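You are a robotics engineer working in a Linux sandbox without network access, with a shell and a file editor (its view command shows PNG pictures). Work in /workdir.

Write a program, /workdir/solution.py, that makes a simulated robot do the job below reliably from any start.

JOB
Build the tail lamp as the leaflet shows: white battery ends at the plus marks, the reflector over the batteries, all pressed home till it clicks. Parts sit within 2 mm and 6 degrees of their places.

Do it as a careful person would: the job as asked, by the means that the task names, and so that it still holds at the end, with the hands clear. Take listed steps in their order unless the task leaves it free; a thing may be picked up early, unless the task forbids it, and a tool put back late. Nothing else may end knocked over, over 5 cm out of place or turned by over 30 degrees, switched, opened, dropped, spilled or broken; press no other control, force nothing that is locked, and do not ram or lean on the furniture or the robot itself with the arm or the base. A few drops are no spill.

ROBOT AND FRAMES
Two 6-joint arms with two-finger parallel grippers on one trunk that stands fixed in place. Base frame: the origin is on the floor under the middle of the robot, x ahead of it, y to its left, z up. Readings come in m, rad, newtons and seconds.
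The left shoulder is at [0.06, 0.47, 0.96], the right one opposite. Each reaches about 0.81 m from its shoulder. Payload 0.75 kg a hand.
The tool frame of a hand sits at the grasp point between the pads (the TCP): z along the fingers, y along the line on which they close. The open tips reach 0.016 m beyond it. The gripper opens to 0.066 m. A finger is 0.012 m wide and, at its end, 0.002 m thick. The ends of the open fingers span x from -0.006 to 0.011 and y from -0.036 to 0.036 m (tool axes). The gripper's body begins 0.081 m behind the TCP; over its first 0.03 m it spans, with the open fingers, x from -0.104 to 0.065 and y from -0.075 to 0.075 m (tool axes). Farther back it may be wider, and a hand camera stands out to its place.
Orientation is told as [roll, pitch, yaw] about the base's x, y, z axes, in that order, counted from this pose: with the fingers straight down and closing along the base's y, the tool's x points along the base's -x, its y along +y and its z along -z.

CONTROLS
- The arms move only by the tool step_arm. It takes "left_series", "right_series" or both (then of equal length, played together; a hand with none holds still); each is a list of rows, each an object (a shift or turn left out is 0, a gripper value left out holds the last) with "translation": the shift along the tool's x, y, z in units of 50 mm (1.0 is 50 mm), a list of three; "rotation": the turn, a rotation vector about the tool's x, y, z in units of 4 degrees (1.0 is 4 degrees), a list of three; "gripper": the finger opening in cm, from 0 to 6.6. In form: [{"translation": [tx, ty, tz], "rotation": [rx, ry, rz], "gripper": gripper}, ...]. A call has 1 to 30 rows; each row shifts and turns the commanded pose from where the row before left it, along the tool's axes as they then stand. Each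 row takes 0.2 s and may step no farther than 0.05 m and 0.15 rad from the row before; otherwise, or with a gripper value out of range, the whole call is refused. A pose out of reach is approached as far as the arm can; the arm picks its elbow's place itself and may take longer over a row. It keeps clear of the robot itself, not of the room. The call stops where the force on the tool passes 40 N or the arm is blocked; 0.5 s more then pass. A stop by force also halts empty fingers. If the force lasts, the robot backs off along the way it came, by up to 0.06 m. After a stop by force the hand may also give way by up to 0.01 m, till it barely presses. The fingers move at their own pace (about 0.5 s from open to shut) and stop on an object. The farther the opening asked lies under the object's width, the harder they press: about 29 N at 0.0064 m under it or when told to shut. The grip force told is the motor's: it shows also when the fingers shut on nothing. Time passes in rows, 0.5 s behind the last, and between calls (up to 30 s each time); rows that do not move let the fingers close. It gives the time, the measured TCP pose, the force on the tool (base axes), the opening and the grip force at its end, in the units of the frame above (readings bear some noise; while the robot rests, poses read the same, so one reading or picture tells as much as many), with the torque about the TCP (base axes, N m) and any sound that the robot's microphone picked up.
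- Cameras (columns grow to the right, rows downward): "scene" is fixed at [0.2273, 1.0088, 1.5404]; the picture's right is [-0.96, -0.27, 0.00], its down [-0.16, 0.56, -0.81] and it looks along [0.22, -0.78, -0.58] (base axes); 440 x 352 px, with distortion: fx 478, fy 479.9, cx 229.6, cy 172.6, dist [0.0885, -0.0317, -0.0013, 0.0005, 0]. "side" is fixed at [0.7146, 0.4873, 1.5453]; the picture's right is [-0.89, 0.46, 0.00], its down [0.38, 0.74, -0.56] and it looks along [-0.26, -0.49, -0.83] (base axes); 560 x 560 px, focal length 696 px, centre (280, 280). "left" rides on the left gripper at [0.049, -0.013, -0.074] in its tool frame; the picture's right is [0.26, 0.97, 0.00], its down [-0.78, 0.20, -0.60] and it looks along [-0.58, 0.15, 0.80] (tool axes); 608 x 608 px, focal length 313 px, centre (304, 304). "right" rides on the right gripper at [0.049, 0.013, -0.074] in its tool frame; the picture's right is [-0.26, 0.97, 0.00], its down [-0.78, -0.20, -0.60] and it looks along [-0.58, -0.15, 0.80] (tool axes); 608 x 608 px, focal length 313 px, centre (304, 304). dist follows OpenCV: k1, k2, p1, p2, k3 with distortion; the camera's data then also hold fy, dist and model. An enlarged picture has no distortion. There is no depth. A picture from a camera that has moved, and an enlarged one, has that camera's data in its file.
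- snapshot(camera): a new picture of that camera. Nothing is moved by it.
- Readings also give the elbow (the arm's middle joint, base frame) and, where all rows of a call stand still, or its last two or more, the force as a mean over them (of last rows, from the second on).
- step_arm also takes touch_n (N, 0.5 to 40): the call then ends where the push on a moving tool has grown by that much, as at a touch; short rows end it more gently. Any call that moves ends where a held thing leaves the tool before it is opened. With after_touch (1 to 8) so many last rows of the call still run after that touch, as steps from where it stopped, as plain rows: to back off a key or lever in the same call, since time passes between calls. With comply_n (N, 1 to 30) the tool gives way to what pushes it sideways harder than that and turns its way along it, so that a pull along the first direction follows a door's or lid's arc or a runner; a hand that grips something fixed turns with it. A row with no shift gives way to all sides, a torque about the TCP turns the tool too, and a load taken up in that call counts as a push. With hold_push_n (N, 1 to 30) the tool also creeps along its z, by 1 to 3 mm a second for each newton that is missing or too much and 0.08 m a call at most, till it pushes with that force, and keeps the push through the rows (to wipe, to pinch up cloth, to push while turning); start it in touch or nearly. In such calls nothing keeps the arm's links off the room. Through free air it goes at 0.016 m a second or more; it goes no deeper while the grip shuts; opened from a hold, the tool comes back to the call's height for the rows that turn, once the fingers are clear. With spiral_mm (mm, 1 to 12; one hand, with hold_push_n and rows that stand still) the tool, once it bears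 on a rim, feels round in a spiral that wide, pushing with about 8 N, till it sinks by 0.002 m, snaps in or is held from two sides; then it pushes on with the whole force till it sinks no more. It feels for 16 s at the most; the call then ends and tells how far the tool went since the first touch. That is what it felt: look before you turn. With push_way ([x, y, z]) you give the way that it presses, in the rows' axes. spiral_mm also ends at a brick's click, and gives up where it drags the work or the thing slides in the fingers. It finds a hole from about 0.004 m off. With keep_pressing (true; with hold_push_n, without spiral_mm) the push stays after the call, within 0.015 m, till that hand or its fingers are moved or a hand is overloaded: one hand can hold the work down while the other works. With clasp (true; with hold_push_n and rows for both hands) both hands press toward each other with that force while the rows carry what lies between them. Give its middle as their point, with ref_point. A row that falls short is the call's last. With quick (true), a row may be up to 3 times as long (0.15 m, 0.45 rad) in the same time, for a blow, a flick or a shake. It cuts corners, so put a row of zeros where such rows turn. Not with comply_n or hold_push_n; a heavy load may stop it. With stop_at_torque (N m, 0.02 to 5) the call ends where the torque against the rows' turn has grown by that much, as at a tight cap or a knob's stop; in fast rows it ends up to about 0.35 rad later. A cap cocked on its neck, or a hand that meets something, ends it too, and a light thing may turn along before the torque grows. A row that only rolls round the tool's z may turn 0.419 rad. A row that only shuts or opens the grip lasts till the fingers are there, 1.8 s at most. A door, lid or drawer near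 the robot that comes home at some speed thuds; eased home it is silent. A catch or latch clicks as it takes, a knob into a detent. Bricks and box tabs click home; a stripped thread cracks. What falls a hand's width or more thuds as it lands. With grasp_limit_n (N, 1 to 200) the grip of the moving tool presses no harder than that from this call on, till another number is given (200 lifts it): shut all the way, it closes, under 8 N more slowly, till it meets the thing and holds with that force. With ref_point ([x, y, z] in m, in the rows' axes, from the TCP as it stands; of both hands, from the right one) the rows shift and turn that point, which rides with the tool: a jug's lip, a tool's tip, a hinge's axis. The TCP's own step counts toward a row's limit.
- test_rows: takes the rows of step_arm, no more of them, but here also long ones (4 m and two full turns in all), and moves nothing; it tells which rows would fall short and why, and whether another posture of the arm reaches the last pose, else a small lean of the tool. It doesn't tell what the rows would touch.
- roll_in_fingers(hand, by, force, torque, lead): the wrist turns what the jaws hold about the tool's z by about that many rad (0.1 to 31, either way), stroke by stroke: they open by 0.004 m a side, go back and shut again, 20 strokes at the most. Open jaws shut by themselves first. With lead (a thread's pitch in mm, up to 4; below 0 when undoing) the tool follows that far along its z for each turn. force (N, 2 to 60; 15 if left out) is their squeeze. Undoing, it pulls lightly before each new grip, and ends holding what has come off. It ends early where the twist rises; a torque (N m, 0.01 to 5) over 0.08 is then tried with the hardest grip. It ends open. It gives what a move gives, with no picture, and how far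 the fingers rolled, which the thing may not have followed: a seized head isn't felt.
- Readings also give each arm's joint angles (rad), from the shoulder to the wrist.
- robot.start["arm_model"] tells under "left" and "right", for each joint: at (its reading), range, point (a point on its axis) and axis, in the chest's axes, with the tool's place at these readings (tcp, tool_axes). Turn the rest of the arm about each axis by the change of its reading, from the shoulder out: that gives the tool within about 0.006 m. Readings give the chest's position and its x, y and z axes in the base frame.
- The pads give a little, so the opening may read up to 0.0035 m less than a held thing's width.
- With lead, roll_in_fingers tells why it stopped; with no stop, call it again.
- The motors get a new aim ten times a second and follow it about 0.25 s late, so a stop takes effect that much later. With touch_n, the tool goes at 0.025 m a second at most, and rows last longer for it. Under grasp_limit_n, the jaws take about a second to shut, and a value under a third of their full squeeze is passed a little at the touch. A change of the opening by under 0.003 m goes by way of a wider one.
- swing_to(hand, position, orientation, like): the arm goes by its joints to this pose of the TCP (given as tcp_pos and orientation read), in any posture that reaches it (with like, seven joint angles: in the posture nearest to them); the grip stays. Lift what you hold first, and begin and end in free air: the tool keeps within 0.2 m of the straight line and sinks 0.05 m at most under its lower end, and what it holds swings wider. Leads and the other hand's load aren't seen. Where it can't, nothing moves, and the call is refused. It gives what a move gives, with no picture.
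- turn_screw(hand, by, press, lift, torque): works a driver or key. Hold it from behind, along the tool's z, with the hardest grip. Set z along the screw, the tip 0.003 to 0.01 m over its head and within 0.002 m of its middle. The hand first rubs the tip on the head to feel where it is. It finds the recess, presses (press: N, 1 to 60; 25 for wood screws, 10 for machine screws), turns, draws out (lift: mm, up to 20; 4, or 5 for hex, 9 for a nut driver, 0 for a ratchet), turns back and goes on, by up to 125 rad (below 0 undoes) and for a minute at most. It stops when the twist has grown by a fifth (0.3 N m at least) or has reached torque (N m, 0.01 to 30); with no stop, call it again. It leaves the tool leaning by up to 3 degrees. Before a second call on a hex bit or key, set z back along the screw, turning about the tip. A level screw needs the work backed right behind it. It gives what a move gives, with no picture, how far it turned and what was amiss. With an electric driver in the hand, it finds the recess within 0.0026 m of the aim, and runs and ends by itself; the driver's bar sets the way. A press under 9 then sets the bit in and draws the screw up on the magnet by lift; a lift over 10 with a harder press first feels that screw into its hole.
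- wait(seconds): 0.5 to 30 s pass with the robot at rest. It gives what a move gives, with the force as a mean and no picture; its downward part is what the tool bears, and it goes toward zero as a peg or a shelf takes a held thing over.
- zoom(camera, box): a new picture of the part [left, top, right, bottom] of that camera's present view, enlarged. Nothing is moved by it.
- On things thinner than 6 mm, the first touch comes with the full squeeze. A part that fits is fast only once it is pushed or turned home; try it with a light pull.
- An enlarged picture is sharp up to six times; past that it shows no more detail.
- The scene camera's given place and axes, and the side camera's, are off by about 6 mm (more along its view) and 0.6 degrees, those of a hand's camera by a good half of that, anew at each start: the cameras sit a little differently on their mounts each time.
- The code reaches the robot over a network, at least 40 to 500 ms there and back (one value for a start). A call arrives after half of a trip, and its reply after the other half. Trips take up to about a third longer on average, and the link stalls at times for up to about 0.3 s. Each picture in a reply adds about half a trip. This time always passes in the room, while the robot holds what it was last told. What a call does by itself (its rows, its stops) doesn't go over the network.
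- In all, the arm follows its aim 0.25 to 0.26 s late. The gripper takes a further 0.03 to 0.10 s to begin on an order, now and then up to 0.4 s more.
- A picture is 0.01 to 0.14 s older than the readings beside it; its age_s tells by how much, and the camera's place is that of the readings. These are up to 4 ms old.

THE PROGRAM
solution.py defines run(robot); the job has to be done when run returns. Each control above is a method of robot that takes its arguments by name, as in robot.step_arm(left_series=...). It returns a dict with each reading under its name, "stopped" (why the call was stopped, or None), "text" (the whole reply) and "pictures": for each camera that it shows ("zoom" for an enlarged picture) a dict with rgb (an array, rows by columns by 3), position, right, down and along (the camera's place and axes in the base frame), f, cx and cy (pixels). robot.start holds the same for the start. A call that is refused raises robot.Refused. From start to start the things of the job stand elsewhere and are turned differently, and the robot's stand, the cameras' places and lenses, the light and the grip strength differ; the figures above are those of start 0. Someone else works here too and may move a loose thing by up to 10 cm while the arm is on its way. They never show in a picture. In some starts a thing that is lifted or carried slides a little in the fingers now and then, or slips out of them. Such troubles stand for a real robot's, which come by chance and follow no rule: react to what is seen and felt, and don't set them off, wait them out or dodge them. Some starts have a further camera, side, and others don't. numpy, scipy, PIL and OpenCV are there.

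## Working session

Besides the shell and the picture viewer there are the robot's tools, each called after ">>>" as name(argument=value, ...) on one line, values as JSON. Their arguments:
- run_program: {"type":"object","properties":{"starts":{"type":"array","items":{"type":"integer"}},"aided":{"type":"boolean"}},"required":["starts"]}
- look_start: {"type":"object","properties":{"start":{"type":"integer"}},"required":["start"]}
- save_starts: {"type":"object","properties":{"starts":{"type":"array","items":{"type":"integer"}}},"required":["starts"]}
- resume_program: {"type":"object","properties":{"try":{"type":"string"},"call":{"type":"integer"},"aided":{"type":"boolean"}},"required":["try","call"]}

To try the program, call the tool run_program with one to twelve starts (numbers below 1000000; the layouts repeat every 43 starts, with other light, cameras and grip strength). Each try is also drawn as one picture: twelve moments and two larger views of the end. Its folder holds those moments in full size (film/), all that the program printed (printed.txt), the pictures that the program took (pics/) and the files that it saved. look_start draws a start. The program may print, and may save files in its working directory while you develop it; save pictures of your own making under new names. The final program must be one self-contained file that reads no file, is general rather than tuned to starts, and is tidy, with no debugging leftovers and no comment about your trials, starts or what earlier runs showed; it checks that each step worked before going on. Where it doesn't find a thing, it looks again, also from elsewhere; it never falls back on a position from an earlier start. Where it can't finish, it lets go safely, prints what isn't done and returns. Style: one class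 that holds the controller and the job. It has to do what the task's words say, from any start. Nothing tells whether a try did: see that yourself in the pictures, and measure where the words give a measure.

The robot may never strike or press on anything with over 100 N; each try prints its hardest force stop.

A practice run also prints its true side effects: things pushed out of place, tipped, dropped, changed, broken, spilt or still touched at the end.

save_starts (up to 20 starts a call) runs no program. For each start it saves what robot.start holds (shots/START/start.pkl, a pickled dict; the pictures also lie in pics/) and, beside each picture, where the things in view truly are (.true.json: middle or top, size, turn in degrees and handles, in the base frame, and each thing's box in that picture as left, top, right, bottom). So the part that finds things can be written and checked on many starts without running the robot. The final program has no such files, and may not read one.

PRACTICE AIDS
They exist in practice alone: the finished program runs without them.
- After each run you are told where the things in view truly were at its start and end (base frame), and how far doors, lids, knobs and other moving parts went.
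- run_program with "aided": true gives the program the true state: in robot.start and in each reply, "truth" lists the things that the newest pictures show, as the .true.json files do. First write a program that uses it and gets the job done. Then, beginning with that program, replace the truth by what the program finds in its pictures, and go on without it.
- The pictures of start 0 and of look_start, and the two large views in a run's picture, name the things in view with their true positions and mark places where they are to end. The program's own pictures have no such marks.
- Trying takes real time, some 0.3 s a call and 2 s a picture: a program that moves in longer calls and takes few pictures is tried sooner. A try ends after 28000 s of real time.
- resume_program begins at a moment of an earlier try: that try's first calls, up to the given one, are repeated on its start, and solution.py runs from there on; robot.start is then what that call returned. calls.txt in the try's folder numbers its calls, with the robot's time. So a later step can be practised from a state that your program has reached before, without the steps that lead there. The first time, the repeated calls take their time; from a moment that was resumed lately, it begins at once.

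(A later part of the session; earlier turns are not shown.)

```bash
        """One try at bringing the held part down past what guides it. Returns its height (mm) over the seat."""
        part, lamp = arm.held, self.lamp
        camera_side = np.sign(carry(inv(lamp.pose @ step.seat), self.camera(arm)[:3, 3])[:2])
        pitch, roll = abs(step.dip) / (2 * part.kind.half - 8 * (step.dip > 0)) * camera_side * [1, -1]

        def at(height, aside=0.0, tilt=1.0):
            x, y = aside * np.sign(step.dip) * camera_side
            return lamp.pose @ step.seat @ shift(x, y, height) @ pose(pitch=tilt * pitch, roll=tilt * roll)

        def lower(goal):
            self.glide(arm, goal @ inv(part.grip), speed=1.5 * MM, touching=True)

        hover = step.entry + abs(step.dip) + 2.3
        tolerance = np.r_[doubt(step.play, 1.4, 0.9, 0)[:5], step.play / part.kind.half.max()]
        self.glide(arm, at(hover + 1.5, 1.5) @ inv(part.grip), speed=4 * MM)
        for _ in range(5):
            self.home_in(arm, at(hover, 1.5), part.grip, tolerance)
            self.compare(arm)
            if self.is_at(arm, at(hover, 1.5), part.grip, 1.3 * tolerance):
                break
        if step.dip:
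            lower(at(step.entry - 0.7, 1.5))
            lower(at(step.entry - 1.2, -2))
            lower(at(-0.5, -2.5, 0))
        else:
            lower(at(max(step.entry - 5, 0)))
            if step.entry > 6 and self.is_at(arm, at(step.entry - 5), part.grip, doubt(9, 3, 9, 9)):
                lower(at(0))
        self.compare(arm, far=True)
        return -self.miss_of(arm, at(0, tilt=0), part.grip)[0][2] / MM

    def press_home(self, arm, point, clicks):
        """Press harder and harder till a click beyond the given count is heard."""
        for force in (6, 12, 19, 26):
            if self.clicks > clicks:
                break
            self.bear_down(arm, force, point)
        self.relax(arm)
        return self.clicks > clicks

    def fit_in(self, arm, step):
        """Bring the held part to its seat and press it home."""
        part, lamp, clicks = arm.held, self.lamp, self.clicks

        def high():
            return lamp.pose @ step.seat @ shift(z=step.entry + abs(step.dip) + 14)

        self.travel(arm, high() @ inv(part.grip))
        for _ in range(5):
            self.compare(arm, far=True)
            self.home_in(arm, high(), part.grip, doubt(2.5, 4, 2, 2), 4)
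            height = self.lower_into_seat(arm, step)
            if height < max(step.entry - 1.8, 3) or self.clicks > clicks:
                if self.press_home(arm, part.grip, clicks) or not step.clicks:
                    break
            self.rise(arm, (step.entry + 10 - min(height, step.entry)) * MM)
        else:
            raise RuntimeError(f"the {part.name} didn't go home")
        self.let_go(arm, 1.5 * MM if part.name == "circuit board" else 6 * MM)
        self.accept(arm, part, step, self.clicks > clicks)

    def accept(self, arm, part, step, clicked):
        """Look at the lamp with its new part, and count the step as done if the part sits in its place."""
        lamp = self.lamp
        bare, lamp.kind = lamp.kind, with_part(lamp.kind, part.name, step.seat)
        if not self.sight(arm, lamp, far=True):
            lamp.pose = None
        self.steps.remove(step)
        self.parts.remove(part)

    # ------------------------------------------------------------ the job

    def advance(self):
        self.survey()
        part, arm, held, taken, target = self.next_move()
        self.failed_grasps.append((arm, held))
        if turn_between(taken, part.pose) > np.pi / 2:
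            part.pose, part.spot = taken, None
        step = self.steps[0]
        if target is None and not self.look_at(arm, self.lamp, step.seat @ held.tool):
            return
        if not self.look_at(arm, part, held.tool):
            return
        self.pick(arm, part, held)
        if target is None:
            self.fit_in(arm, step)
        else:
            self.put_down(arm, target)
        self.failed_grasps.clear()

    def free_hands(self):
        """Put back what a hand holds, and lift both hands off."""
        for arm in self.arms:
            if arm.held:
                try:
                    self.put_down(arm, arm.held.home)
                except RuntimeError as trouble:
                    print(f"While putting back: {trouble}.")
                    if arm.held:
                        self.let_go(arm, 10 * MM)
            elif not arm.parked:
                self.relax(arm)
                self.grip(arm, max(arm.width + 8 * MM, 30 * MM))
                self.rise(arm, 30 * MM)

    def build(self):
        try:
            for _ in range(45):
                if not self.steps:
                    break
                try:
                    self.advance()
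                except RuntimeError as trouble:
                    print(f"Trying again: {trouble}.")
                    self.free_hands()
        except LookupError as trouble:
            print(f"Giving up: {trouble}.")
        for arm in self.arms:
            self.park(arm)
        print(f"Not done: {', '.join(step.name for step in self.steps)}." if self.steps else "The lamp is built.")


def run(robot):
    LampBuilder(robot).build()
E
python3 - <<'E'
s=open('/workdir/src/calib.py').read()
s=s.replace('''            add(np.r_[column[id(spot)] + np.arange(6), 36], slope, miss, np.diag(spot.slack ** -2))''','''            odd = np.sum((miss / spot.slack) ** 2) / 100 * (rounds > 1)
            add(np.r_[column[id(spot)] + np.arange(6), 36], slope, miss, np.diag(spot.slack ** -2) / (1 + odd ** 2))''').replace("for _ in range(4):","for rounds in range(4):")
open('/workdir/src/calib.py','w').write(s)
E
cat > t7.py <<'E'
from sv import *
from job import *
from lay import things
import time
def world(n,rng=None):
    s=pickle.load(open(f'shots/{n}/start.pkl','rb')); b=LampBuilder(SimpleNamespace(start=s))
    th=[t for t in things(n) if t['name'] in NAMES]
    for p in b.parts:
        t=next(t for t in th if NAMES[t['name']]==p.name); th.remove(t)
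        p.pose=pose(*t['centre'][:2],.757 if p.name=='battery' else t['foot_top_z'][0],t['yaw']*DEG); p.spot=SimpleNamespace(height=p.pose[2,3]-.74); b.map_round(p)
    return b
if __name__=='__main__':
  for n in map(int,sys.argv[1:]):
    try: b=world(n)
    except StopIteration: print(n,'incomplete'); continue
    t0=time.time(); out=[]
    for k in range(20):
        if not b.steps: break
        try: part,arm,g,taken,target=b.next_move()
        except LookupError as e: out.append(str(e)); break
        lean=np.degrees(np.arcsin(-g.tool[2,0])); q1=inverse(arm.chain,taken@g.tool)[2]
        dest=target if target is not None else b.lamp.pose@b.steps[0].seat; q2=inverse(arm.chain,dest@g.tool)[2]
        out.append(f"{part.name[:4]}:{arm.name[0]}{lean:.0f}({q1:.2f},{q2:.2f})"+(f">[{dest[0,3]:.2f},{dest[1,3]:.2f},{yaw_of(dest)/DEG:.0f}]" if target is not None else '')+('!' if not g.fits else ''))
        if target is None: b.steps.pop(0); b.parts.remove(part)
        else: part.pose=target
    print(n,f'{(time.time()-t0)/k:.1f}s',' '.join(out),flush=True)
E
timeout 550 python3 t7.py 0 1 2 5 12
```

```text
0 2.9s base:l32(1.13,1.86)>[0.37,0.10,180] batt:l-0(1.04,1.32) batt:l24(1.01,1.73) circ:l-0(1.93,1.57) mirr:r24(1.34,0.96) seal:l-0(1.53,1.47) lens:r39(1.30,1.12)>[0.51,0.07,20]! lens:l16(0.94,1.10) refl:l-0(1.86,1.36)
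1 4.5s base:l24(1.03,1.34)>[0.35,0.05,40] batt:l8(1.07,1.38) batt:r8(1.54,1.05) circ:l-0(1.53,1.35) there is no way to bring the mirror block and the lamp together
2 1.5s batt:l-0(1.07,1.49) batt:l-0(0.92,1.43) circ:l-0(1.71,1.19) mirr:l16(1.07,1.38) seal:l-0(1.21,1.34) lens:l16(0.95,0.92) refl:l-0(1.51,1.45)
5 3.1s base:l24(1.06,1.56)>[0.42,0.04,60]! batt:r16(1.07,1.10) batt:r16(1.50,1.07) circ:l-0(1.94,1.02) mirr:l-0(0.97,1.01) seal:l8(1.60,1.00) there is no way to bring the lens and the lamp together
12 3.2s base:l24(1.01,1.51)>[0.36,-0.02,180]! batt:r-0(1.37,1.11) batt:r-0(1.20,0.99) circ:l8(1.80,1.12) mirr:r-0(1.57,1.25) seal:l16(1.57,1.04) there is no way to bring the lens and the lamp together
```

```bash
cd /workdir && ls -la . src exp && wc -l src/*.py && cat build.py
```

```text
.:
total 200
drwxr-xr-x  9 agent agent  4096 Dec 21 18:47 .
drwxr-xr-x 22 root  root   4096 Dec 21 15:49 ..
-rw-r--r--  1 agent agent  4854 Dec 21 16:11 Tall.pkl
-rw-r--r--  1 agent agent  2202 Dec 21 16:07 Tb.pkl
-rw-r--r--  1 agent agent  3347 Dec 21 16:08 Tb2.pkl
-rw-r--r--  1 agent agent   553 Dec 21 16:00 an1.py
-rw-r--r--  1 agent agent  1155 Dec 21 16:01 an2.py
-rw-r--r--  1 agent agent   280 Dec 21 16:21 build.py
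-rw-r--r--  1 agent agent  2898 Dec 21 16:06 dev.py
drwxr-xr-x  2 agent agent  4096 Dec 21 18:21 exp
-rw-r--r--  1 agent agent   867 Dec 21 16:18 fing.pkl
-rw-r--r--  1 agent agent  1775 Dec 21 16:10 kerr.py
-rw-r--r--  1 agent agent  1190 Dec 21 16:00 kin.py
-rw-r--r--  1 agent agent  1155 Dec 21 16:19 lay.py
-rw-r--r--  1 agent agent   584 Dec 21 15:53 lst.py
-rw-r--r--  1 agent agent  2777 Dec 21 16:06 m_base.py
-rw-r--r--  1 agent agent   534 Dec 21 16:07 m_base2.py
-rw-r--r--  1 agent agent   843 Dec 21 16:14 m_fing.py
-rw-r--r--  1 agent agent  1076 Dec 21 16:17 m_fing2.py
-rw-r--r--  1 agent agent   960 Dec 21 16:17 m_fing3.py
-rw-r--r--  1 agent agent  2223 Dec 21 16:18 m_fing4.py
-rw-r--r--  1 agent agent  3271 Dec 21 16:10 m_parts.py
-rw-r--r--  1 agent agent   703 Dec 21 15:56 mont.py
drwxr-xr-x  2 agent agent  4096 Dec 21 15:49 pics
-rw-r--r--  1 agent agent  1324 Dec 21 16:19 reach.py
-rw-r--r--  1 agent agent  1252 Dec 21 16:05 rect.py
drwxr-xr-x 28 agent agent  4096 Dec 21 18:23 runs
drwxr-xr-x 22 agent agent  4096 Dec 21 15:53 shots
-rw-r--r--  1 agent agent 39897 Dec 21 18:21 solution.py
drwxr-xr-x  2 agent agent  4096 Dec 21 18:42 src
drwxr-xr-x  3 agent agent  4096 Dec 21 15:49 start0
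-rw-r--r--  1 agent agent   857 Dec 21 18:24 sv.py
-rw-r--r--  1 agent agent   706 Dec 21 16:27 t1.py
-rw-r--r--  1 agent agent   567 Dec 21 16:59 t2.py
-rw-r--r--  1 agent agent   732 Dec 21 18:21 t3.py
-rw-r--r--  1 agent agent  1007 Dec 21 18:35 t4.py
-rw-r--r--  1 agent agent  1245 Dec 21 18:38 t5.py
-rw-r--r--  1 agent agent   578 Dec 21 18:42 t6.py
-rw-r--r--  1 agent agent  1405 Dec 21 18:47 t7.py
drwxr-xr-x  2 agent agent  4096 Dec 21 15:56 v

exp:
total 48
drwxr-xr-x 2 agent agent 4096 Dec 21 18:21 .
drwxr-xr-x 9 agent agent 4096 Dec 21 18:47 ..
-rw-r--r-- 1 agent agent 5950 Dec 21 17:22 common.py
-rw-r--r-- 1 agent agent 2085 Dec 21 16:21 e1.py
-rw-r--r-- 1 agent agent 1847 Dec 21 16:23 e2.py
-rw-r--r-- 1 agent agent 1505 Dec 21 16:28 e3.py
-rw-r--r-- 1 agent agent 3005 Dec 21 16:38 e4.py
-rw-r--r-- 1 agent agent  706 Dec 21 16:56 e5.py
-rw-r--r-- 1 agent agent 3334 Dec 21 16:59 e6.py
-rw-r--r-- 1 agent agent  981 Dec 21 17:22 e7.py
-rw-r--r-- 1 agent agent  571 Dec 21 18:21 e8.py

src:
total 92
drwxr-xr-x 2 agent agent  4096 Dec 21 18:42 .
drwxr-xr-x 9 agent agent  4096 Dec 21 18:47 ..
-rw-r--r-- 1 agent agent  3699 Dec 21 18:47 arms.py
-rw-r--r-- 1 agent agent  3307 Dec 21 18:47 calib.py
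-rw-r--r-- 1 agent agent  4119 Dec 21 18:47 find.py
-rw-r--r-- 1 agent agent  6545 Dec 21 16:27 fit.py
-rw-r--r-- 1 agent agent  1411 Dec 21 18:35 geom.py
-rw-r--r-- 1 agent agent 35307 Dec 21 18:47 job.py
-rw-r--r-- 1 agent agent  7028 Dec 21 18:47 parts.py
-rw-r--r-- 1 agent agent  6281 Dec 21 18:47 plan.py
-rw-r--r-- 1 agent agent  3749 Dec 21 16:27 shapes.py
   83 src/arms.py
   65 src/calib.py
   72 src/find.py
  129 src/fit.py
   67 src/geom.py
  692 src/job.py
  124 src/parts.py
  112 src/plan.py
  102 src/shapes.py
 1446 total
import re,sys
def strip(p):
    s=open(p).read()
    return re.sub(r'^from (geom|shapes|fit|arms|parts|find|calib|plan|job) import \*\n+','',s,flags=re.M).strip('\n')
open('solution.py','w').write('\n\n\n'.join(strip(p if '/' in p else f'src/{p}.py') for p in sys.argv[1:])+'\n')
```

```bash
cd /workdir && cat src/geom.py src/shapes.py src/fit.py
```

```text
from types import SimpleNamespace

import cv2
import numpy as np
from scipy import fft
from scipy.spatial import ConvexHull
from scipy.spatial.transform import Rotation

MM = 1e-3
DEG = np.pi / 180
UP = np.array([0.0, 0.0, 1.0])


# ---------------------------------------------------------------- poses

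def pose(x=0.0, y=0.0, z=0.0, yaw=0.0, pitch=0.0, roll=0.0):
    T = np.eye(4)
    T[:3, :3] = Rotation.from_euler("xyz", [roll, pitch, yaw]).as_matrix()
    T[:3, 3] = x, y, z
    return T


def shift(x=0.0, y=0.0, z=0.0):
    """A shift given in mm."""
    return pose(x * MM, y * MM, z * MM)


def frame(axes, origin):
    T = np.eye(4)
    T[:3, :3] = Rotation.from_matrix(axes).as_matrix()
    T[:3, 3] = origin
    return T


def inv(T):
    S = np.eye(4)
    S[:3, :3] = T[:3, :3].T
    S[:3, 3] = -T[:3, :3].T @ T[:3, 3]
    return S


def carry(T, points):
    return np.asarray(points) @ T[:3, :3].T + T[:3, 3]


def twist(T):
    """The shift and the rotation vector of a pose."""
    return np.r_[T[:3, 3], Rotation.from_matrix(T[:3, :3]).as_rotvec()]


def untwist(v):
    T = np.eye(4)
    T[:3, :3] = Rotation.from_rotvec(v[3:]).as_matrix()
    T[:3, 3] = v[:3]
    return T


def yaw_of(T):
    return np.arctan2(T[1, 0], T[0, 0])


def wrap(angle):
    return (angle + np.pi) % (2 * np.pi) - np.pi


def unit(v):
    return v / np.maximum(np.linalg.norm(v, axis=-1, keepdims=True), 1e-12)
from geom import *

# ---------------------------------------------------------------- shapes (given in mm)

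def outline(half_x, half_y, radius=0.0, x=0.0, y=0.0):
    """A rectangle with rounded corners, counter-clockwise."""
    points = []
    for k, (sx, sy) in enumerate([(1, 1), (-1, 1), (-1, -1), (1, -1)]):
        for a in (k + np.linspace(0, 1, 4 if radius else 1)) * np.pi / 2:
            points.append([x + sx * (half_x - radius) + radius * np.cos(a),
                           y + sy * (half_y - radius) + radius * np.sin(a)])
    return np.array(points)


def disc(radius, x=0.0, y=0.0, count=20):
    a = np.arange(count) * 2 * np.pi / count
    radius = radius / np.cos(np.pi / count)
    return np.c_[x + radius * np.cos(a), y + radius * np.sin(a)]


def pieces(length, spacing):
    return max(1, int(round(length / spacing)))


def line(a, b, spacing=1.5):
    """Edge samples, as rows of point and direction."""
    a, b = np.asarray(a, float), np.asarray(b, float)
    n = pieces(np.linalg.norm(b - a), spacing)
    points = a + np.outer((np.arange(n) + 0.5) / n, b - a)
    return np.c_[points * MM, np.tile(unit(b - a), (n, 1))]


def loop(polygon, z, spacing=1.5):
    corners = np.c_[polygon, np.full(len(polygon), z)]
    return np.vstack([line(a, b, spacing) for a, b in zip(corners, np.roll(corners, -1, 0))])


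def posts(polygon, z0, z1):
    return np.vstack([line([x, y, z0], [x, y, z1]) for x, y in polygon])


def prism(polygon, z0, z1):
    """A convex solid, as rows of outward normal and offset."""
    along = unit(np.roll(polygon, -1, 0) - polygon)
    normals = np.c_[along[:, 1], -along[:, 0], np.zeros(len(polygon))]
    sides = np.c_[normals, (normals[:, :2] * polygon).sum(1) * MM]
    return np.vstack([sides, [0, 0, 1, z1 * MM], [0, 0, -1, -z0 * MM]])


def hull(points):
    planes = ConvexHull(np.array(points) * MM).equations
    return np.unique(np.round(planes * [1, 1, 1, -1], 6), axis=0)


def fence(outer, inner, z0, z1, x=0.0):
    """The four solids of a rectangular wall."""
    (ox, oy), (ix, iy) = outer, inner
    return ([prism(outline((ox - ix) / 2, iy, x=x + s * (ox + ix) / 2), z0, z1) for s in (1, -1)]
            + [prism(outline(ix, (oy - iy) / 2, x=x, y=s * (oy + iy) / 2), z0, z1) for s in (1, -1)])


def rod(a, b, radius):
    """A cylinder, whose outline depends on the point of view."""
    edge = line(a, b, 1.0)
    return np.c_[edge, np.full(len(edge), radius * MM)]


def shape(edges, solids, rods=()):
    return SimpleNamespace(edges=np.vstack(edges), solids=list(solids),
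                           rods=np.vstack(rods) if len(rods) else np.zeros((0, 7)))


def moved(form, T):
    def lines(rows):
        return np.c_[carry(T, rows[:, :3]), rows[:, 3:6] @ T[:3, :3].T, rows[:, 6:]]

    def planes(rows):
        normals = rows[:, :3] @ T[:3, :3].T
        return np.c_[normals, rows[:, 3] + normals @ T[:3, 3]]

    return SimpleNamespace(edges=lines(form.edges), rods=lines(form.rods),
                           solids=[planes(s) for s in form.solids])


def joined(forms):
    return shape([f.edges for f in forms], [s for f in forms for s in f.solids],
                 [f.rods for f in forms])


def hidden(points, eye, solids, margin=0.0):
    """Which points have a solid between them and the eye."""
    out = np.zeros(len(points), bool)
    rays = points - eye
    reach = 1 - 0.5 * MM / np.linalg.norm(rays, axis=1)
    for solid in solids:
        slope = rays @ solid[:, :3].T
        slope[np.abs(slope) < 1e-12] = 1e-12
        t = (solid[:, 3] + margin - solid[:, :3] @ eye) / slope
        enter = np.where(slope < 0, t, 0).max(1)
        leave = np.where(slope > 0, t, np.inf).min(1)
        out |= enter < np.minimum(leave, reach)
    return out
from shapes import *

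# ---------------------------------------------------------------- fitting shapes to pictures

def view_of(picture):
    """A picture with its lens and its colour gradients."""
    rgb = picture["rgb"]
    soft = cv2.GaussianBlur(np.sqrt(rgb.astype(np.float32) / 255 + 0.02), (0, 0), 0.9)
    return SimpleNamespace(
        rgb=rgb, f=picture["f"], centre=np.array([picture["cx"], picture["cy"]]) - 0.5,
        size=np.array(rgb.shape[1::-1]),
        read=frame(np.c_[picture["right"], picture["down"], picture["along"]], picture["position"]),
        gx=cv2.Sobel(soft, cv2.CV_32F, 1, 0, scale=1 / 8), gy=cv2.Sobel(soft, cv2.CV_32F, 0, 1, scale=1 / 8))


def project(view, points):
    return view.f * points[..., :2] / np.maximum(points[..., 2:], 1e-3) + view.centre


def lookup(image, pixels):
    pixels = np.ascontiguousarray(pixels, np.float32)
    return cv2.remap(image, pixels, None, cv2.INTER_LINEAR, borderMode=cv2.BORDER_REPLICATE)


def visible_edges(view, form, T, covers=()):
    """The edge samples of a shape at T (camera frame) that the view shows."""
    eye = inv(T)[:3, 3]
    rows = [form.edges]
    if len(form.rods):
        middle, axis, radius = form.rods[:, :3], form.rods[:, 3:6], form.rods[:, 6:]
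        out = eye - middle
        out -= axis * (out * axis).sum(1, keepdims=True)
        sine = np.minimum(radius / np.linalg.norm(out, axis=1, keepdims=True), 1)
        for side in (1, -1):
            way = unit(out) * sine + side * np.cross(axis, unit(out)) * np.sqrt(1 - sine ** 2)
            rows.append(np.c_[middle + radius * way, axis])
    rows = np.vstack(rows)
    seen = carry(T, rows[:, :3])
    pixels = project(view, seen)
    keep = (seen[:, 2] > 0.02) & (pixels > 4).all(1) & (pixels < view.size - 5).all(1)
    keep &= np.abs((unit(rows[:, :3] - eye) * rows[:, 3:]).sum(1)) < 0.95
    keep[keep] = ~hidden(seen[keep], np.zeros(3), covers, 0.7 * MM)
    keep[keep] = ~hidden(rows[keep, :3], eye, form.solids, -0.12 * MM)
    return rows[keep], keep


def edge_geometry(view, rows, T):
    """Each sample's pixel, its normal, and how a twist of the shape moves it along that."""
    seen = carry(T, rows[:, :3])
    pixels = project(view, seen)
    along = unit(project(view, seen + 1e-4 * rows[:, 3:] @ T[:3, :3].T) - pixels)
    normals = np.c_[along[:, 1], -along[:, 0]]
    pull = np.c_[normals, -(normals * seen[:, :2]).sum(1) / seen[:, 2]] * view.f / seen[:, 2:]
    pull = pull @ T[:3, :3]
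    return pixels, normals, np.c_[pull, np.cross(rows[:, :3], pull)]


def edge_peaks(view, pixels, normals, reach, count=5):
    """Offsets and strengths of the picture's edges along each normal."""
    steps = np.arange(-reach - 1, reach + 2)
    across = pixels[:, None] + steps[:, None] * normals[:, None]
    along = np.c_[-normals[:, 1], normals[:, 0]][:, None]
    gx = sum(lookup(view.gx, across + s * along) for s in (-1.5, 0, 1.5)) / 3
    gy = sum(lookup(view.gy, across + s * along) for s in (-1.5, 0, 1.5)) / 3
    nx, ny = normals[:, None, None, 0], normals[:, None, None, 1]
    power = np.linalg.norm(gx * nx + gy * ny, axis=2)
    skew = np.linalg.norm(gy * nx - gx * ny, axis=2)
    left, middle, right = power[:, :-2], power[:, 1:-1], power[:, 2:]
    clean = np.maximum(middle - 1.5 * skew[:, 1:-1], 0)
    strength = np.where((middle > left) & (middle >= right), clean ** 2 / (clean + 0.006) / (clean + 0.02), 0)
    offset = steps[1:-1] + 0.5 * (left - right) / np.minimum(left - 2 * middle + right, -1e-9)
    best = np.argsort(-strength, axis=1)[:, :count]
    return np.take_along_axis(offset, best, 1), np.take_along_axis(strength, best, 1)


def doubt(across, up, tilt, yaw):
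    """Standard deviations of a pose in its own axes, from mm and degrees."""
    return np.array([across * MM, across * MM, up * MM, tilt * DEG, tilt * DEG, yaw * DEG])


def fit_shape(view, form, guess, spread, covers=(), reach=12, start=None):
    """Move a shape from its guessed pose (camera frame) onto the picture's edges."""
    T = (guess if start is None else start).copy()
    prior = np.diag(1 / spread ** 2)
    result = SimpleNamespace(T=T, score=0.0, count=0, weight=np.zeros((6, 6)))
    for stage, span in enumerate([reach, max(reach // 2, 4), 4]):
        rows, _ = visible_edges(view, form, T, covers)
        if len(rows) < 15:
            return result
        pixels, normals, moves = edge_geometry(view, rows, T)
        offset, strength = edge_peaks(view, pixels, normals, span)
        away = twist(inv(guess) @ T)
        step = np.zeros(6)
        widths = np.geomspace(span / 3.5, max(span / 8, 0.6), 7)
        if stage == 0:
            grid = np.arange(-span, span + 1, 1.5)
            shifts = np.stack(np.meshgrid(grid, grid), -1).reshape(-1, 2)
            bins = np.arange(-2 * span, 2 * span + 1)
            table = (strength[:, :, None] * np.exp(-0.5 * ((offset[:, :, None] - bins) / 1.5) ** 2)).max(1)
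            index = np.rint(shifts @ normals.T).astype(int) + 2 * span
            votes = table[np.arange(len(rows)), index].sum(1) * (1 - 0.1 * (shifts ** 2).sum(1) / span ** 2)
            wanted = normals @ shifts[votes.argmax()]
            step = np.linalg.solve(0.05 * moves.T @ moves + prior, 0.05 * moves.T @ wanted)
        for width in widths:
            miss = offset - (moves @ step)[:, None]
            weight = strength * np.exp(-0.5 * (miss / width) ** 2)
            weight /= weight.sum(1, keepdims=True) + 0.25
            trust = 0.15 / width ** 2
            normal = trust * (moves * weight.sum(1)[:, None]).T @ moves + prior
            step = np.linalg.solve(normal, trust * moves.T @ (weight * offset).sum(1) - prior @ away)
        T = T @ untwist(step)
    miss = offset - (moves @ step)[:, None]
    return SimpleNamespace(T=T, score=(strength * np.exp(-0.5 * miss ** 2)).max(1).mean(), count=len(rows),
                           weight=normal - prior)


def merit(fit):
    return fit.score * np.sqrt(fit.count)


def best_fit(view, form, guess, spread, covers=(), tries=1):
    """The best of several fits that begin at different poses round the guess."""
    scale = view.f / max(guess[2, 3], 0.05)
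    reach = int(np.clip(2 * spread[:3].max() * scale, 8, 40))
    scatter = np.random.default_rng(0).normal(size=(tries, 6)) * 0.6
    scatter[0] = 0
    fits = [fit_shape(view, form, guess, spread, covers, reach, guess @ untwist(s * spread)) for s in scatter]
    fits = sorted(fits, key=merit)[-2:]
    return max((fit_shape(view, form, guess, spread, covers, 8, f.T) for f in fits), key=merit)
```

```bash
cd /workdir && cat src/arms.py src/parts.py src/find.py src/calib.py
```

```text
from fit import *

# ---------------------------------------------------------------- kinematics

JOINTS = [0, 1, 3, 4, 5, 6]
TOOL_DOWN = np.diag([-1.0, 1.0, -1.0])
TIP = np.array([4.5, 0.0, 16.0]) * MM
STRAIGHT_ELBOW = 0.33
WIDE_OPEN = 0.066
TABLE_GUESS = 0.74


def chain_of(model, chest):
    """An arm's joint axes and its tool's pose at known joint angles, in the base frame."""
    points = carry(chest, np.array(model["point"])[JOINTS])
    home = chest @ frame(np.array(model["tool_axes"]).T, model["tcp"])
    upper, fore = points[2] - points[1], points[4] - points[2]
    return SimpleNamespace(
        at=np.array(model["at"])[JOINTS], limits=np.array(model["range"])[JOINTS], points=points,
        axes=unit(np.array(model["axis"])[JOINTS]) @ chest[:3, :3].T, home=home, shoulder=points[1],
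        wrist=carry(inv(home), points[4]), lengths=np.linalg.norm([upper, fore], axis=1))


def dot(a, b):
    return (a * b).sum(-1)


def spun(vector, axis, angle):
    along, angle = axis * dot(axis, vector)[..., None], np.asarray(angle)[..., None]
    return along + (vector - along) * np.cos(angle) + np.cross(axis, vector) * np.sin(angle)


def angle_about(axis, a, b):
    return np.arctan2(dot(axis, np.cross(a, b)), dot(a, b) - dot(axis, a) * dot(axis, b))


def forward(chain, q):
    """The tool's pose, and its shift and turn for each joint (base axes)."""
    R, t = np.eye(3), np.zeros(3)
    axes, points = np.zeros((6, 3)), np.zeros((6, 3))
    for j in range(6):
        axes[j], points[j] = R @ chain.axes[j], R @ chain.points[j] + t
        R = R @ cv2.Rodrigues(chain.axes[j] * (q[j] - chain.at[j]))[0]
        t = points[j] - R @ chain.points[j]
    T = np.eye(4)
    T[:3, :3], T[:3, 3] = R @ chain.home[:3, :3], R @ chain.home[:3, 3] + t
    return T, np.vstack([np.cross(axes, T[:3, 3] - points).T, axes.T])


def gap(goal, T):
    """The shift and turn (base axes) from a pose to a goal."""
    return np.r_[goal[:3, 3] - T[:3, 3], Rotation.from_matrix(goal[:3, :3] @ T[:3, :3].T).as_rotvec()]


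def wrist_of(chain, goal):
    return goal[..., :3, :3] @ chain.wrist + goal[..., :3, 3] - chain.shoulder


def inverse(chain, goal):
    """Joint angles with the elbow up for one pose of the tool or many. The elbow is straight where it falls short."""
    axes, points, (a, b) = chain.axes, chain.points, chain.lengths
    upper, fore, wrist = points[2] - points[1], points[4] - points[2], wrist_of(chain, goal)

    def bent(joint, before, after, cosine):
        bend = angle_about(axes[joint], before, after)
        return np.sign(bend) * np.arccos(np.clip(cosine, -1, 1)) - bend

    swing = angle_about(axes[0], upper + fore, wrist)
    elbow = bent(2, upper, fore, (dot(wrist, wrist) - a * a - b * b) / (2 * a * b))
    lift = angle_about(axes[1], upper + spun(fore, axes[2], elbow), spun(wrist, axes[0], -swing))
    side, pointing = (spun(spun(goal[..., :3, :3] @ (axis @ chain.home[:3, :3]), axes[0], -swing), axes[1], -lift - elbow)
                      for axis in axes[4:])
    pitch = bent(4, axes[3], axes[5], dot(axes[3], pointing))
    turn = angle_about(axes[3], spun(axes[5], axes[4], pitch), pointing)
    roll = angle_about(axes[5], axes[4], spun(spun(side, axes[3], -turn), axes[4], -pitch))
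    return wrap(chain.at + np.stack([swing, lift, elbow, turn, pitch, roll], -1))


def pinch(x=0.0, y=0.0, z=0.0, yaw=0.0, lean=0.0, heel=0.0):
    """The tool's pose with its fingertips at a point (mm) and the camera on the side that yaw gives.

    A positive lean lowers the camera and moves it outward; a heel lowers one of the fingers."""
    return shift(x, y, z) @ pose(yaw=yaw) @ pose(roll=heel) @ pose(pitch=lean) @ pose(roll=np.pi) @ pose(*-TIP)
from arms import *

# ---------------------------------------------------------------- the lamp's parts and the fingers

def base_shape():
    plate, wall, well = outline(58, 29, 4.8), outline(54, 25, 2), outline(51.5, 22.5)
    edges = [loop(plate, 0), loop(plate, 4.9), loop(wall, 4.9), loop(wall, 10.9), loop(well, 10.9), loop(well, 5)]
    solids, rods = [prism(plate, 0, 4.9)] + fence((54, 25), (51.5, 22.5), 0, 10.9), []
    for y in (13, -13):
        rail = outline(16.9, 3, x=29.1, y=y)
        edges += [loop(rail, 11.9), loop(rail, 5), loop(disc(0.85, 16, y, 8), 16.9)]
        solids.append(prism(rail, 0, 11.9))
        rods.append(rod([16, y, 12], [16, y, 15], 1.6))
        blocks = [(outline(0.76, 5, x=x, y=y), 17.8) for x in (-49.85, 3.81)]
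        for x in (-41, -5):
            blocks += [(outline(2.8, 0.97, x=x, y=y + side * 8.58), 13.8) for side in (1, -1)]
            edges.append(loop(outline(2.8, 7.6, x=x, y=y), 6.5))
        for block, top in blocks:
            edges += [loop(block, top), posts(block, 5, top)]
            solids.append(prism(block, 0, top))
        edges += [loop(outline(1.11, 0.62, x=-34.87, y=y - 0.67), 5),
                  loop(outline(2.1, 0.4, x=-12.05, y=y), 5), loop(outline(0.4, 2.1, x=-12.05, y=y), 5)]
        edges += [line([x + side * 2.75, y - 2.7, 5], [x + side * 0.69, y + 2.9, 5], 1)
                  for x in (-26.74, -21.15) for side in (1, -1)]
    return shape(edges, solids, rods)


def battery_shape():
    rings = [loop(disc(7, count=32), z) for z in (-25, 9, 23.7)] + [loop(disc(2.5, count=12), 25)]
    upright = shape(rings, [prism(disc(6.95, count=16), -25, 23.7)], [rod([0, 0, -25], [0, 0, 23.7], 7)])
    return moved(upright, pose(pitch=90 * DEG))


def circuit_shape():
    plate, chip = outline(19, 19, 1.5), outline(3.5, 5, x=-12.5)
    edges = [loop(plate, 0, 1), loop(plate, 1.6, 1), loop(chip, 1.6, 1), loop(chip, 3.3, 1)]
    edges += [loop(disc(r, -13, y, count), 1.6) for y in (13, -13) for r, count in ((2, 12), (3.42, 16))]
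    leds = (-11.5, 0, 11.5)
    edges += [loop(disc(2.5, 6, y, 12), 1.6) for y in leds]
    solids = [prism(plate, 0, 1.6), prism(chip, 0, 3.3)] + [prism(disc(2.3, 6, y, 8), 0, 9.5) for y in leds]
    return shape(edges, solids, [rod([6, y, 1.6], [6, y, 7.5], 2.5) for y in leds])


def mirror_shape():
    block = outline(11, 18.5)
    holes = [loop(disc(5.15, 0, y, 24), 10) for y in (-11.5, 0, 11.5)]
    return shape([loop(block, 0, 1), loop(block, 10, 1), posts(block, 0, 10)] + holes, [prism(block, 0, 10)])


def seal_shape():
    rings = [loop(ring, z) for ring in (outline(58, 29, 5), outline(54.27, 25.27, 1.8)) for z in (0, 2)]
    return shape(rings, fence((58, 29), (54.27, 25.27), 0, 2))


def lens_shape():
    body, rims = outline(58, 29, 4.8), (outline(28.6, 24.6, 3, x=-26), outline(26.5, 22.5, 2, x=-26))
    edges = [loop(body, 0), loop(body, 24)] + [loop(rim, z) for rim in rims for z in (24, 26)]
    return shape(edges, [prism(body, 0, 24)] + fence((28.6, 24.6), (26.5, 22.5), 24, 26, -26))


def reflector_shape():
    plate = outline(26, 22, 2)
    return shape([loop(plate, 0, 1), loop(plate, 7, 1)], [prism(plate, 0, 7)])


def fingers_shape(opening):
    """The two fingers in the tool frame, for an opening in m."""
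    edges, solids = [], []
    for side in (1, -1):
        def at(x, z, out=0.0):
            return [x, side * (opening / MM / 2 + 0.1075 * (15 - z) + 0.019 * x + out), z]

        front, back, apex = at(9.38, 16.27), at(-0.48, 15.89), at(3.03, -1.28)
        edges += [line(front, back, 0.5), line(front, at(16.05, -20), 1), line(back, at(-22.5, -45), 1),
                  line(apex, at(6.48, -20), 1), line(apex, at(-12.86, -45), 1),
                  line(at(9.07, 16.27, 2.23), at(15.45, -15, 12.1), 1)]
        blade = [(9.4, 16.3, 2.2), (-0.5, 15.9, 2.2), (18, -30, 16), (-26, -55, 18), (18, -55, 18)]
        heel = [(18, -30, 16), (26, -41, 17), (26, -49, 18), (19, -56, 18), (19, -81, 18), (-20, -81, 18), (-26, -55, 18)]
        solids += [hull([at(x, z, out) for x, z, thick in part for out in (0, thick)]) for part in (blade, heel)]
    return shape(edges, solids)


def kind(form, half, foot, top, paint, cell, likeness, sharpness, turnable=False):
    """A part's shape, half sizes and heights (mm); its patches of colour from above and the grid (mm) to seek them on;
    how well colours and edges must match a picture; and whether it fits turned end for end."""
    return SimpleNamespace(form=form, half=np.array(half, float), foot=foot, top=top, paint=paint, cell=cell * MM,
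                           likeness=likeness, sharpness=sharpness, turnable=turnable)


BLACK, SILVER, WHITE, GROUND = (-0.7, -0.08, -0.1), (0.4, -0.08, -0.11), (0.45, -0.2, -0.3), (0, 0, 0)
GREEN, DARK_RED, RED, PINK = (-0.25, -0.7, 0.05), (-0.8, 0.9, -0.05), (-0.1, 1.0, -0.35), (0, 0.3, -0.2)
KINDS = {
    "base": kind(base_shape(), (58, 29), 0, 18, [(outline(58, 29, 5), BLACK)], 4, 0.55, 0.3),
    "battery": kind(battery_shape(), (25, 7), -7, 7,
                    [(outline(17, 7, x=-8), GREEN), (outline(8, 7, x=17), WHITE)], 2, 0.68, 0.28),
    "circuit board": kind(circuit_shape(), (19, 19), 0, 10,
                          [(outline(19, 19), GREEN)] + [(disc(3, 6, y), PINK) for y in (-11.5, 0, 11.5)]
                          + [(disc(3.4, -13, y), GROUND) for y in (-13, 13)], 2, 0.5, 0.33),
    "mirror block": kind(mirror_shape(), (11, 18.5), 0, 10,
                         [(outline(11, 18.5), SILVER)] + [(disc(4.6, 0, y), BLACK) for y in (-11.5, 0, 11.5)],
                         2, 0.5, 0.4, True),
    "seal": kind(seal_shape(), (58, 29), 0, 2,
                 [(outline(58, 29, 5), WHITE), (outline(54.3, 25.3, 2), GROUND)], 2, 0.42, 0.4, True),
    "lens": kind(lens_shape(), (58, 29), 0, 26, [(outline(58, 29, 5), DARK_RED)], 4, 0.6, 0.35),
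    "reflector": kind(reflector_shape(), (26, 22), 0, 7, [(outline(26, 22), RED)], 3, 0.65, 0.36, True),
}
# Parts that come on a board: their height over the table, the board's middle in their frame, and its half sizes (mm).
BOARDS = {"battery": (17, (0, 22.5), (36, 44)), "circuit board": (18, (33, 48), (62, 78)),
          "seal": (18, (0, -36), (62, 78)), "reflector": (18, (-30, 48), (62, 78))}


def corners(part_kind, margin=0.0):
    return np.array([[x, y, z] for x, y in outline(*part_kind.half + margin) for z in (part_kind.foot, part_kind.top)]) * MM


def with_part(lamp_kind, name, seat):
    """The lamp's kind once another part sits in it."""
    part_kind, form = KINDS[name], moved(KINDS[name].form, seat)
    if name == "battery":
        form = shape([np.zeros((0, 6))], form.solids)
    paint = [(carry(seat, np.c_[polygon, np.zeros(len(polygon))] * MM)[:, :2] / MM, tint)
             for polygon, tint in part_kind.paint if name != "seal"]
    return SimpleNamespace(**{**vars(lamp_kind), "form": joined([lamp_kind.form, form]), "paint": lamp_kind.paint + paint,
                              "top": max(lamp_kind.top, seat[2, 3] / MM + part_kind.top), "likeness": 0.4})
from parts import *

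# ---------------------------------------------------------------- finding parts by their colours

def tints_of(rgb):
    """Brightness, redness and yellowness, which exposure and colour cast only shift."""
    red, green, blue = np.moveaxis(np.log(rgb.astype(np.float32) + 12), -1, 0)
    return np.dstack([0.6 * (red + green + blue) / 3, red - green, green - blue])


def stencil(part_kind, yaw):
    """A part's tints from above, less their mean, and the window in which they count."""
    half, cell, fine = part_kind.half, part_kind.cell, 4
    radius = int((np.linalg.norm(half) + 9) * MM / cell)

    def fill(canvas, polygon, value):
        points = carry(pose(yaw=yaw), np.c_[polygon, np.zeros(len(polygon))])[:, :2] * MM / cell + radius
        cv2.fillPoly(canvas, [np.rint((points + 0.5) * fine - 0.5).astype(np.int32)], value)

    size = 2 * radius + 1
    tints, window = np.zeros((size * fine, size * fine, 3), np.float32), np.zeros((size * fine, size * fine), np.float32)
    fill(window, outline(*half + 7, 6), 1)
    for polygon, tint in part_kind.paint:
        fill(tints, polygon, tuple(np.multiply(tint, [0.6, 1, 1])))
    if part_kind is KINDS["seal"]:
        fill(window, outline(*half - 10), 0)
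    tints, window = (cv2.resize(a, (size, size), interpolation=cv2.INTER_AREA) for a in (tints, window))
    tints = cv2.GaussianBlur(tints, (0, 0), 0.6).transpose(2, 0, 1)
    window /= window.sum()
    tints -= (tints * window).sum((1, 2), keepdims=True)
    return np.vstack([tints * window / np.sqrt((tints ** 2 * window).sum()), window[None]])


def clear_of(view, covers):
    """Which pixels the given solids (camera frame) leave free."""
    grid = np.stack(np.meshgrid(*[np.arange(2, n, 4) for n in view.size]), -1)
    rays = np.c_[(grid.reshape(-1, 2) - view.centre) / view.f, np.ones(grid.size // 2)]
    free = ~hidden(rays, np.zeros(3), covers, 1.5 * MM)
    return cv2.resize(free.reshape(grid.shape[:2]).astype(np.float32), tuple(view.size.tolist()))


def likely_places(view, camera, clear, part_kind, height, low, high, count):
    """The poses at which a part, lying at a height within a rectangle, looks most like the picture."""
    half, cell = part_kind.half, part_kind.cell
    rim = half.max() * MM
    xs, ys = (a - rim + cell * np.arange(fft.next_fast_len(int((b - a + 2 * rim) / cell) + 12, True))
              for a, b in zip(low, high))
    grid = np.stack(np.meshgrid(xs, ys, [height + (min(part_kind.top, 3) if part_kind.foot else 0.5 * part_kind.top + 2) * MM]), -1)[:, :, 0]
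    pixels = project(view, carry(inv(camera), grid))
    blur = max(cell * view.f / (camera[2, 3] - height) / 3.5, 0.3)
    tints = lookup(cv2.GaussianBlur(tints_of(view.rgb), (0, 0), blur), pixels).transpose(2, 0, 1)
    shown = (lookup(clear, pixels) > 0.5) & (pixels >= 0).all(2) & (pixels < view.size).all(2)
    if not shown.any():
        return []
    tints = (tints - np.median(tints[:, shown], axis=1)[:, None, None]) * shown
    layers = fft.rfft2(np.vstack([tints, [(tints ** 2).sum(0), shown]]).astype(np.float32))
    best, best_yaw = np.zeros(shown.shape), np.zeros(shown.shape)
    for yaw in np.arange(0, 180 if part_kind.turnable else 360, 5 if part_kind is KINDS["seal"] else 15) * DEG:
        pattern = stencil(part_kind, yaw)
        spectra = fft.rfft2(pattern, shown.shape).conj()
        sums = fft.irfft2(np.vstack([layers * spectra[3], [(layers[:3] * spectra[:3]).sum(0)]]), shown.shape)
        spread = np.maximum(sums[3] - (sums[:3] ** 2).sum(0), 0)
        score = np.roll(sums[5] / np.sqrt(spread + 0.002) * (sums[4] > 0.75), pattern.shape[1] // 2, (0, 1))
        best_yaw[score > best] = yaw
        best = np.maximum(best, score)
    best *= ((grid[..., :2] >= low) & (grid[..., :2] <= high)).all(2)
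    places = []
    for _ in range(count):
        row, column = np.unravel_index(best.argmax(), best.shape)
        places.append((best[row, column], pose(xs[column], ys[row], height, best_yaw[row, column])))
        best[np.hypot(grid[..., 0] - xs[column], grid[..., 1] - ys[row]) < (half.min() + 15) * MM] = 0
    return places
from find import *

# ---------------------------------------------------------------- what the pictures tell of the arms

ERROR_SIZES = np.r_[np.full(6, 0.04), 1e-4, 0.04, 0.04, 1e-4, 0.04, 1e-4, doubt(1, 1, 0.3, 0.3)]
SIGHTING_NOISE = doubt(0.5, 0.5, 0.25, 0.25)


def true_tool(arm, q):
    """The tool's pose for read joint angles, and how the joints' and the mount's errors move it."""
    offset, sag, mount = np.split(arm.errors, 3)
    load = forward(arm.chain, q)[1][2]
    T, moves = forward(arm.chain, q + offset + sag * load)
    return T @ untwist(mount), np.c_[moves, moves * load, np.kron(np.eye(2), T[:3, :3])]


def read_joints(arm, goal):
    """The joint readings at which the tool truly has a pose, or None if there are none."""
    offset, sag, mount = np.split(arm.errors, 3)
    goal = goal @ inv(untwist(mount))
    q = inverse(arm.chain, goal)
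    T, moves = forward(arm.chain, q)
    q = q + np.linalg.solve(moves.T @ moves + 1e-5 * np.eye(6), moves.T @ gap(goal, T))
    reached = np.linalg.norm(gap(goal, T)[:3]) < 2 * MM
    q = q - offset - sag * forward(arm.chain, q - offset)[1][2]
    low, high = arm.chain.limits.T
    return q if np.all((q > low + 0.06) & (q < high - 0.06)) and q[2] > STRAIGHT_ELBOW and reached else None


def adjust(arms, sightings, table):
    """Fit the arms' errors and the poses of the sighted things to all sightings. Returns the table's height."""
    spots = list({id(s.spot): s.spot for s in sightings}.values())
    column = {id(spot): 37 + 6 * k for k, spot in enumerate(spots)}
    size = 37 + 6 * len(spots)
    for rounds in range(4):
        normal, pull = np.zeros((size, size)), np.zeros(size)

        def add(columns, slope, miss, weight):
            normal[np.ix_(columns, columns)] += slope.T @ weight @ slope
            pull[columns] -= slope.T @ weight @ miss

        for arm in arms:
            add(18 * arm.index + np.arange(18), np.eye(18), arm.errors, np.diag(ERROR_SIZES ** -2))
        add([36], np.eye(1), np.array([table - TABLE_GUESS]), np.eye(1) / (4 * MM) ** 2)
        for spot in spots:
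            slope = np.c_[np.eye(6), -np.eye(6)[2]]
            miss = np.r_[0, 0, spot.pose[2, 3] - table - spot.height, spot.pose[2, 1], -spot.pose[2, 0], 0]
            odd = np.sum((miss / spot.slack) ** 2) / 100 * (rounds > 1)
            add(np.r_[column[id(spot)] + np.arange(6), 36], slope, miss, np.diag(spot.slack ** -2) / (1 + odd ** 2))
        for s in sightings:
            tool, moves = true_tool(s.arm, s.q)
            seen = tool @ s.arm.eye @ s.T
            moves[:3] += np.cross(moves[3:].T, seen[:3, 3] - tool[:3, 3]).T
            miss = twist(inv(s.spot.pose) @ seen)
            weight = s.weight @ np.linalg.inv(np.eye(6) + SIGHTING_NOISE[:, None] ** 2 * s.weight)
            add(np.r_[18 * s.arm.index + np.arange(18), column[id(s.spot)] + np.arange(6)],
                np.c_[np.kron(np.eye(2), s.spot.pose[:3, :3].T) @ moves, -np.eye(6)],
                miss, weight / (1 + miss @ weight @ miss / 20))
        step = np.linalg.solve(normal, pull)
        for arm in arms:
            arm.errors = arm.errors + step[18 * arm.index:18 * arm.index + 18]
        for spot in spots:
            spot.pose = spot.pose @ untwist(step[column[id(spot)]:][:6])
        table += step[36]
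    return table
```

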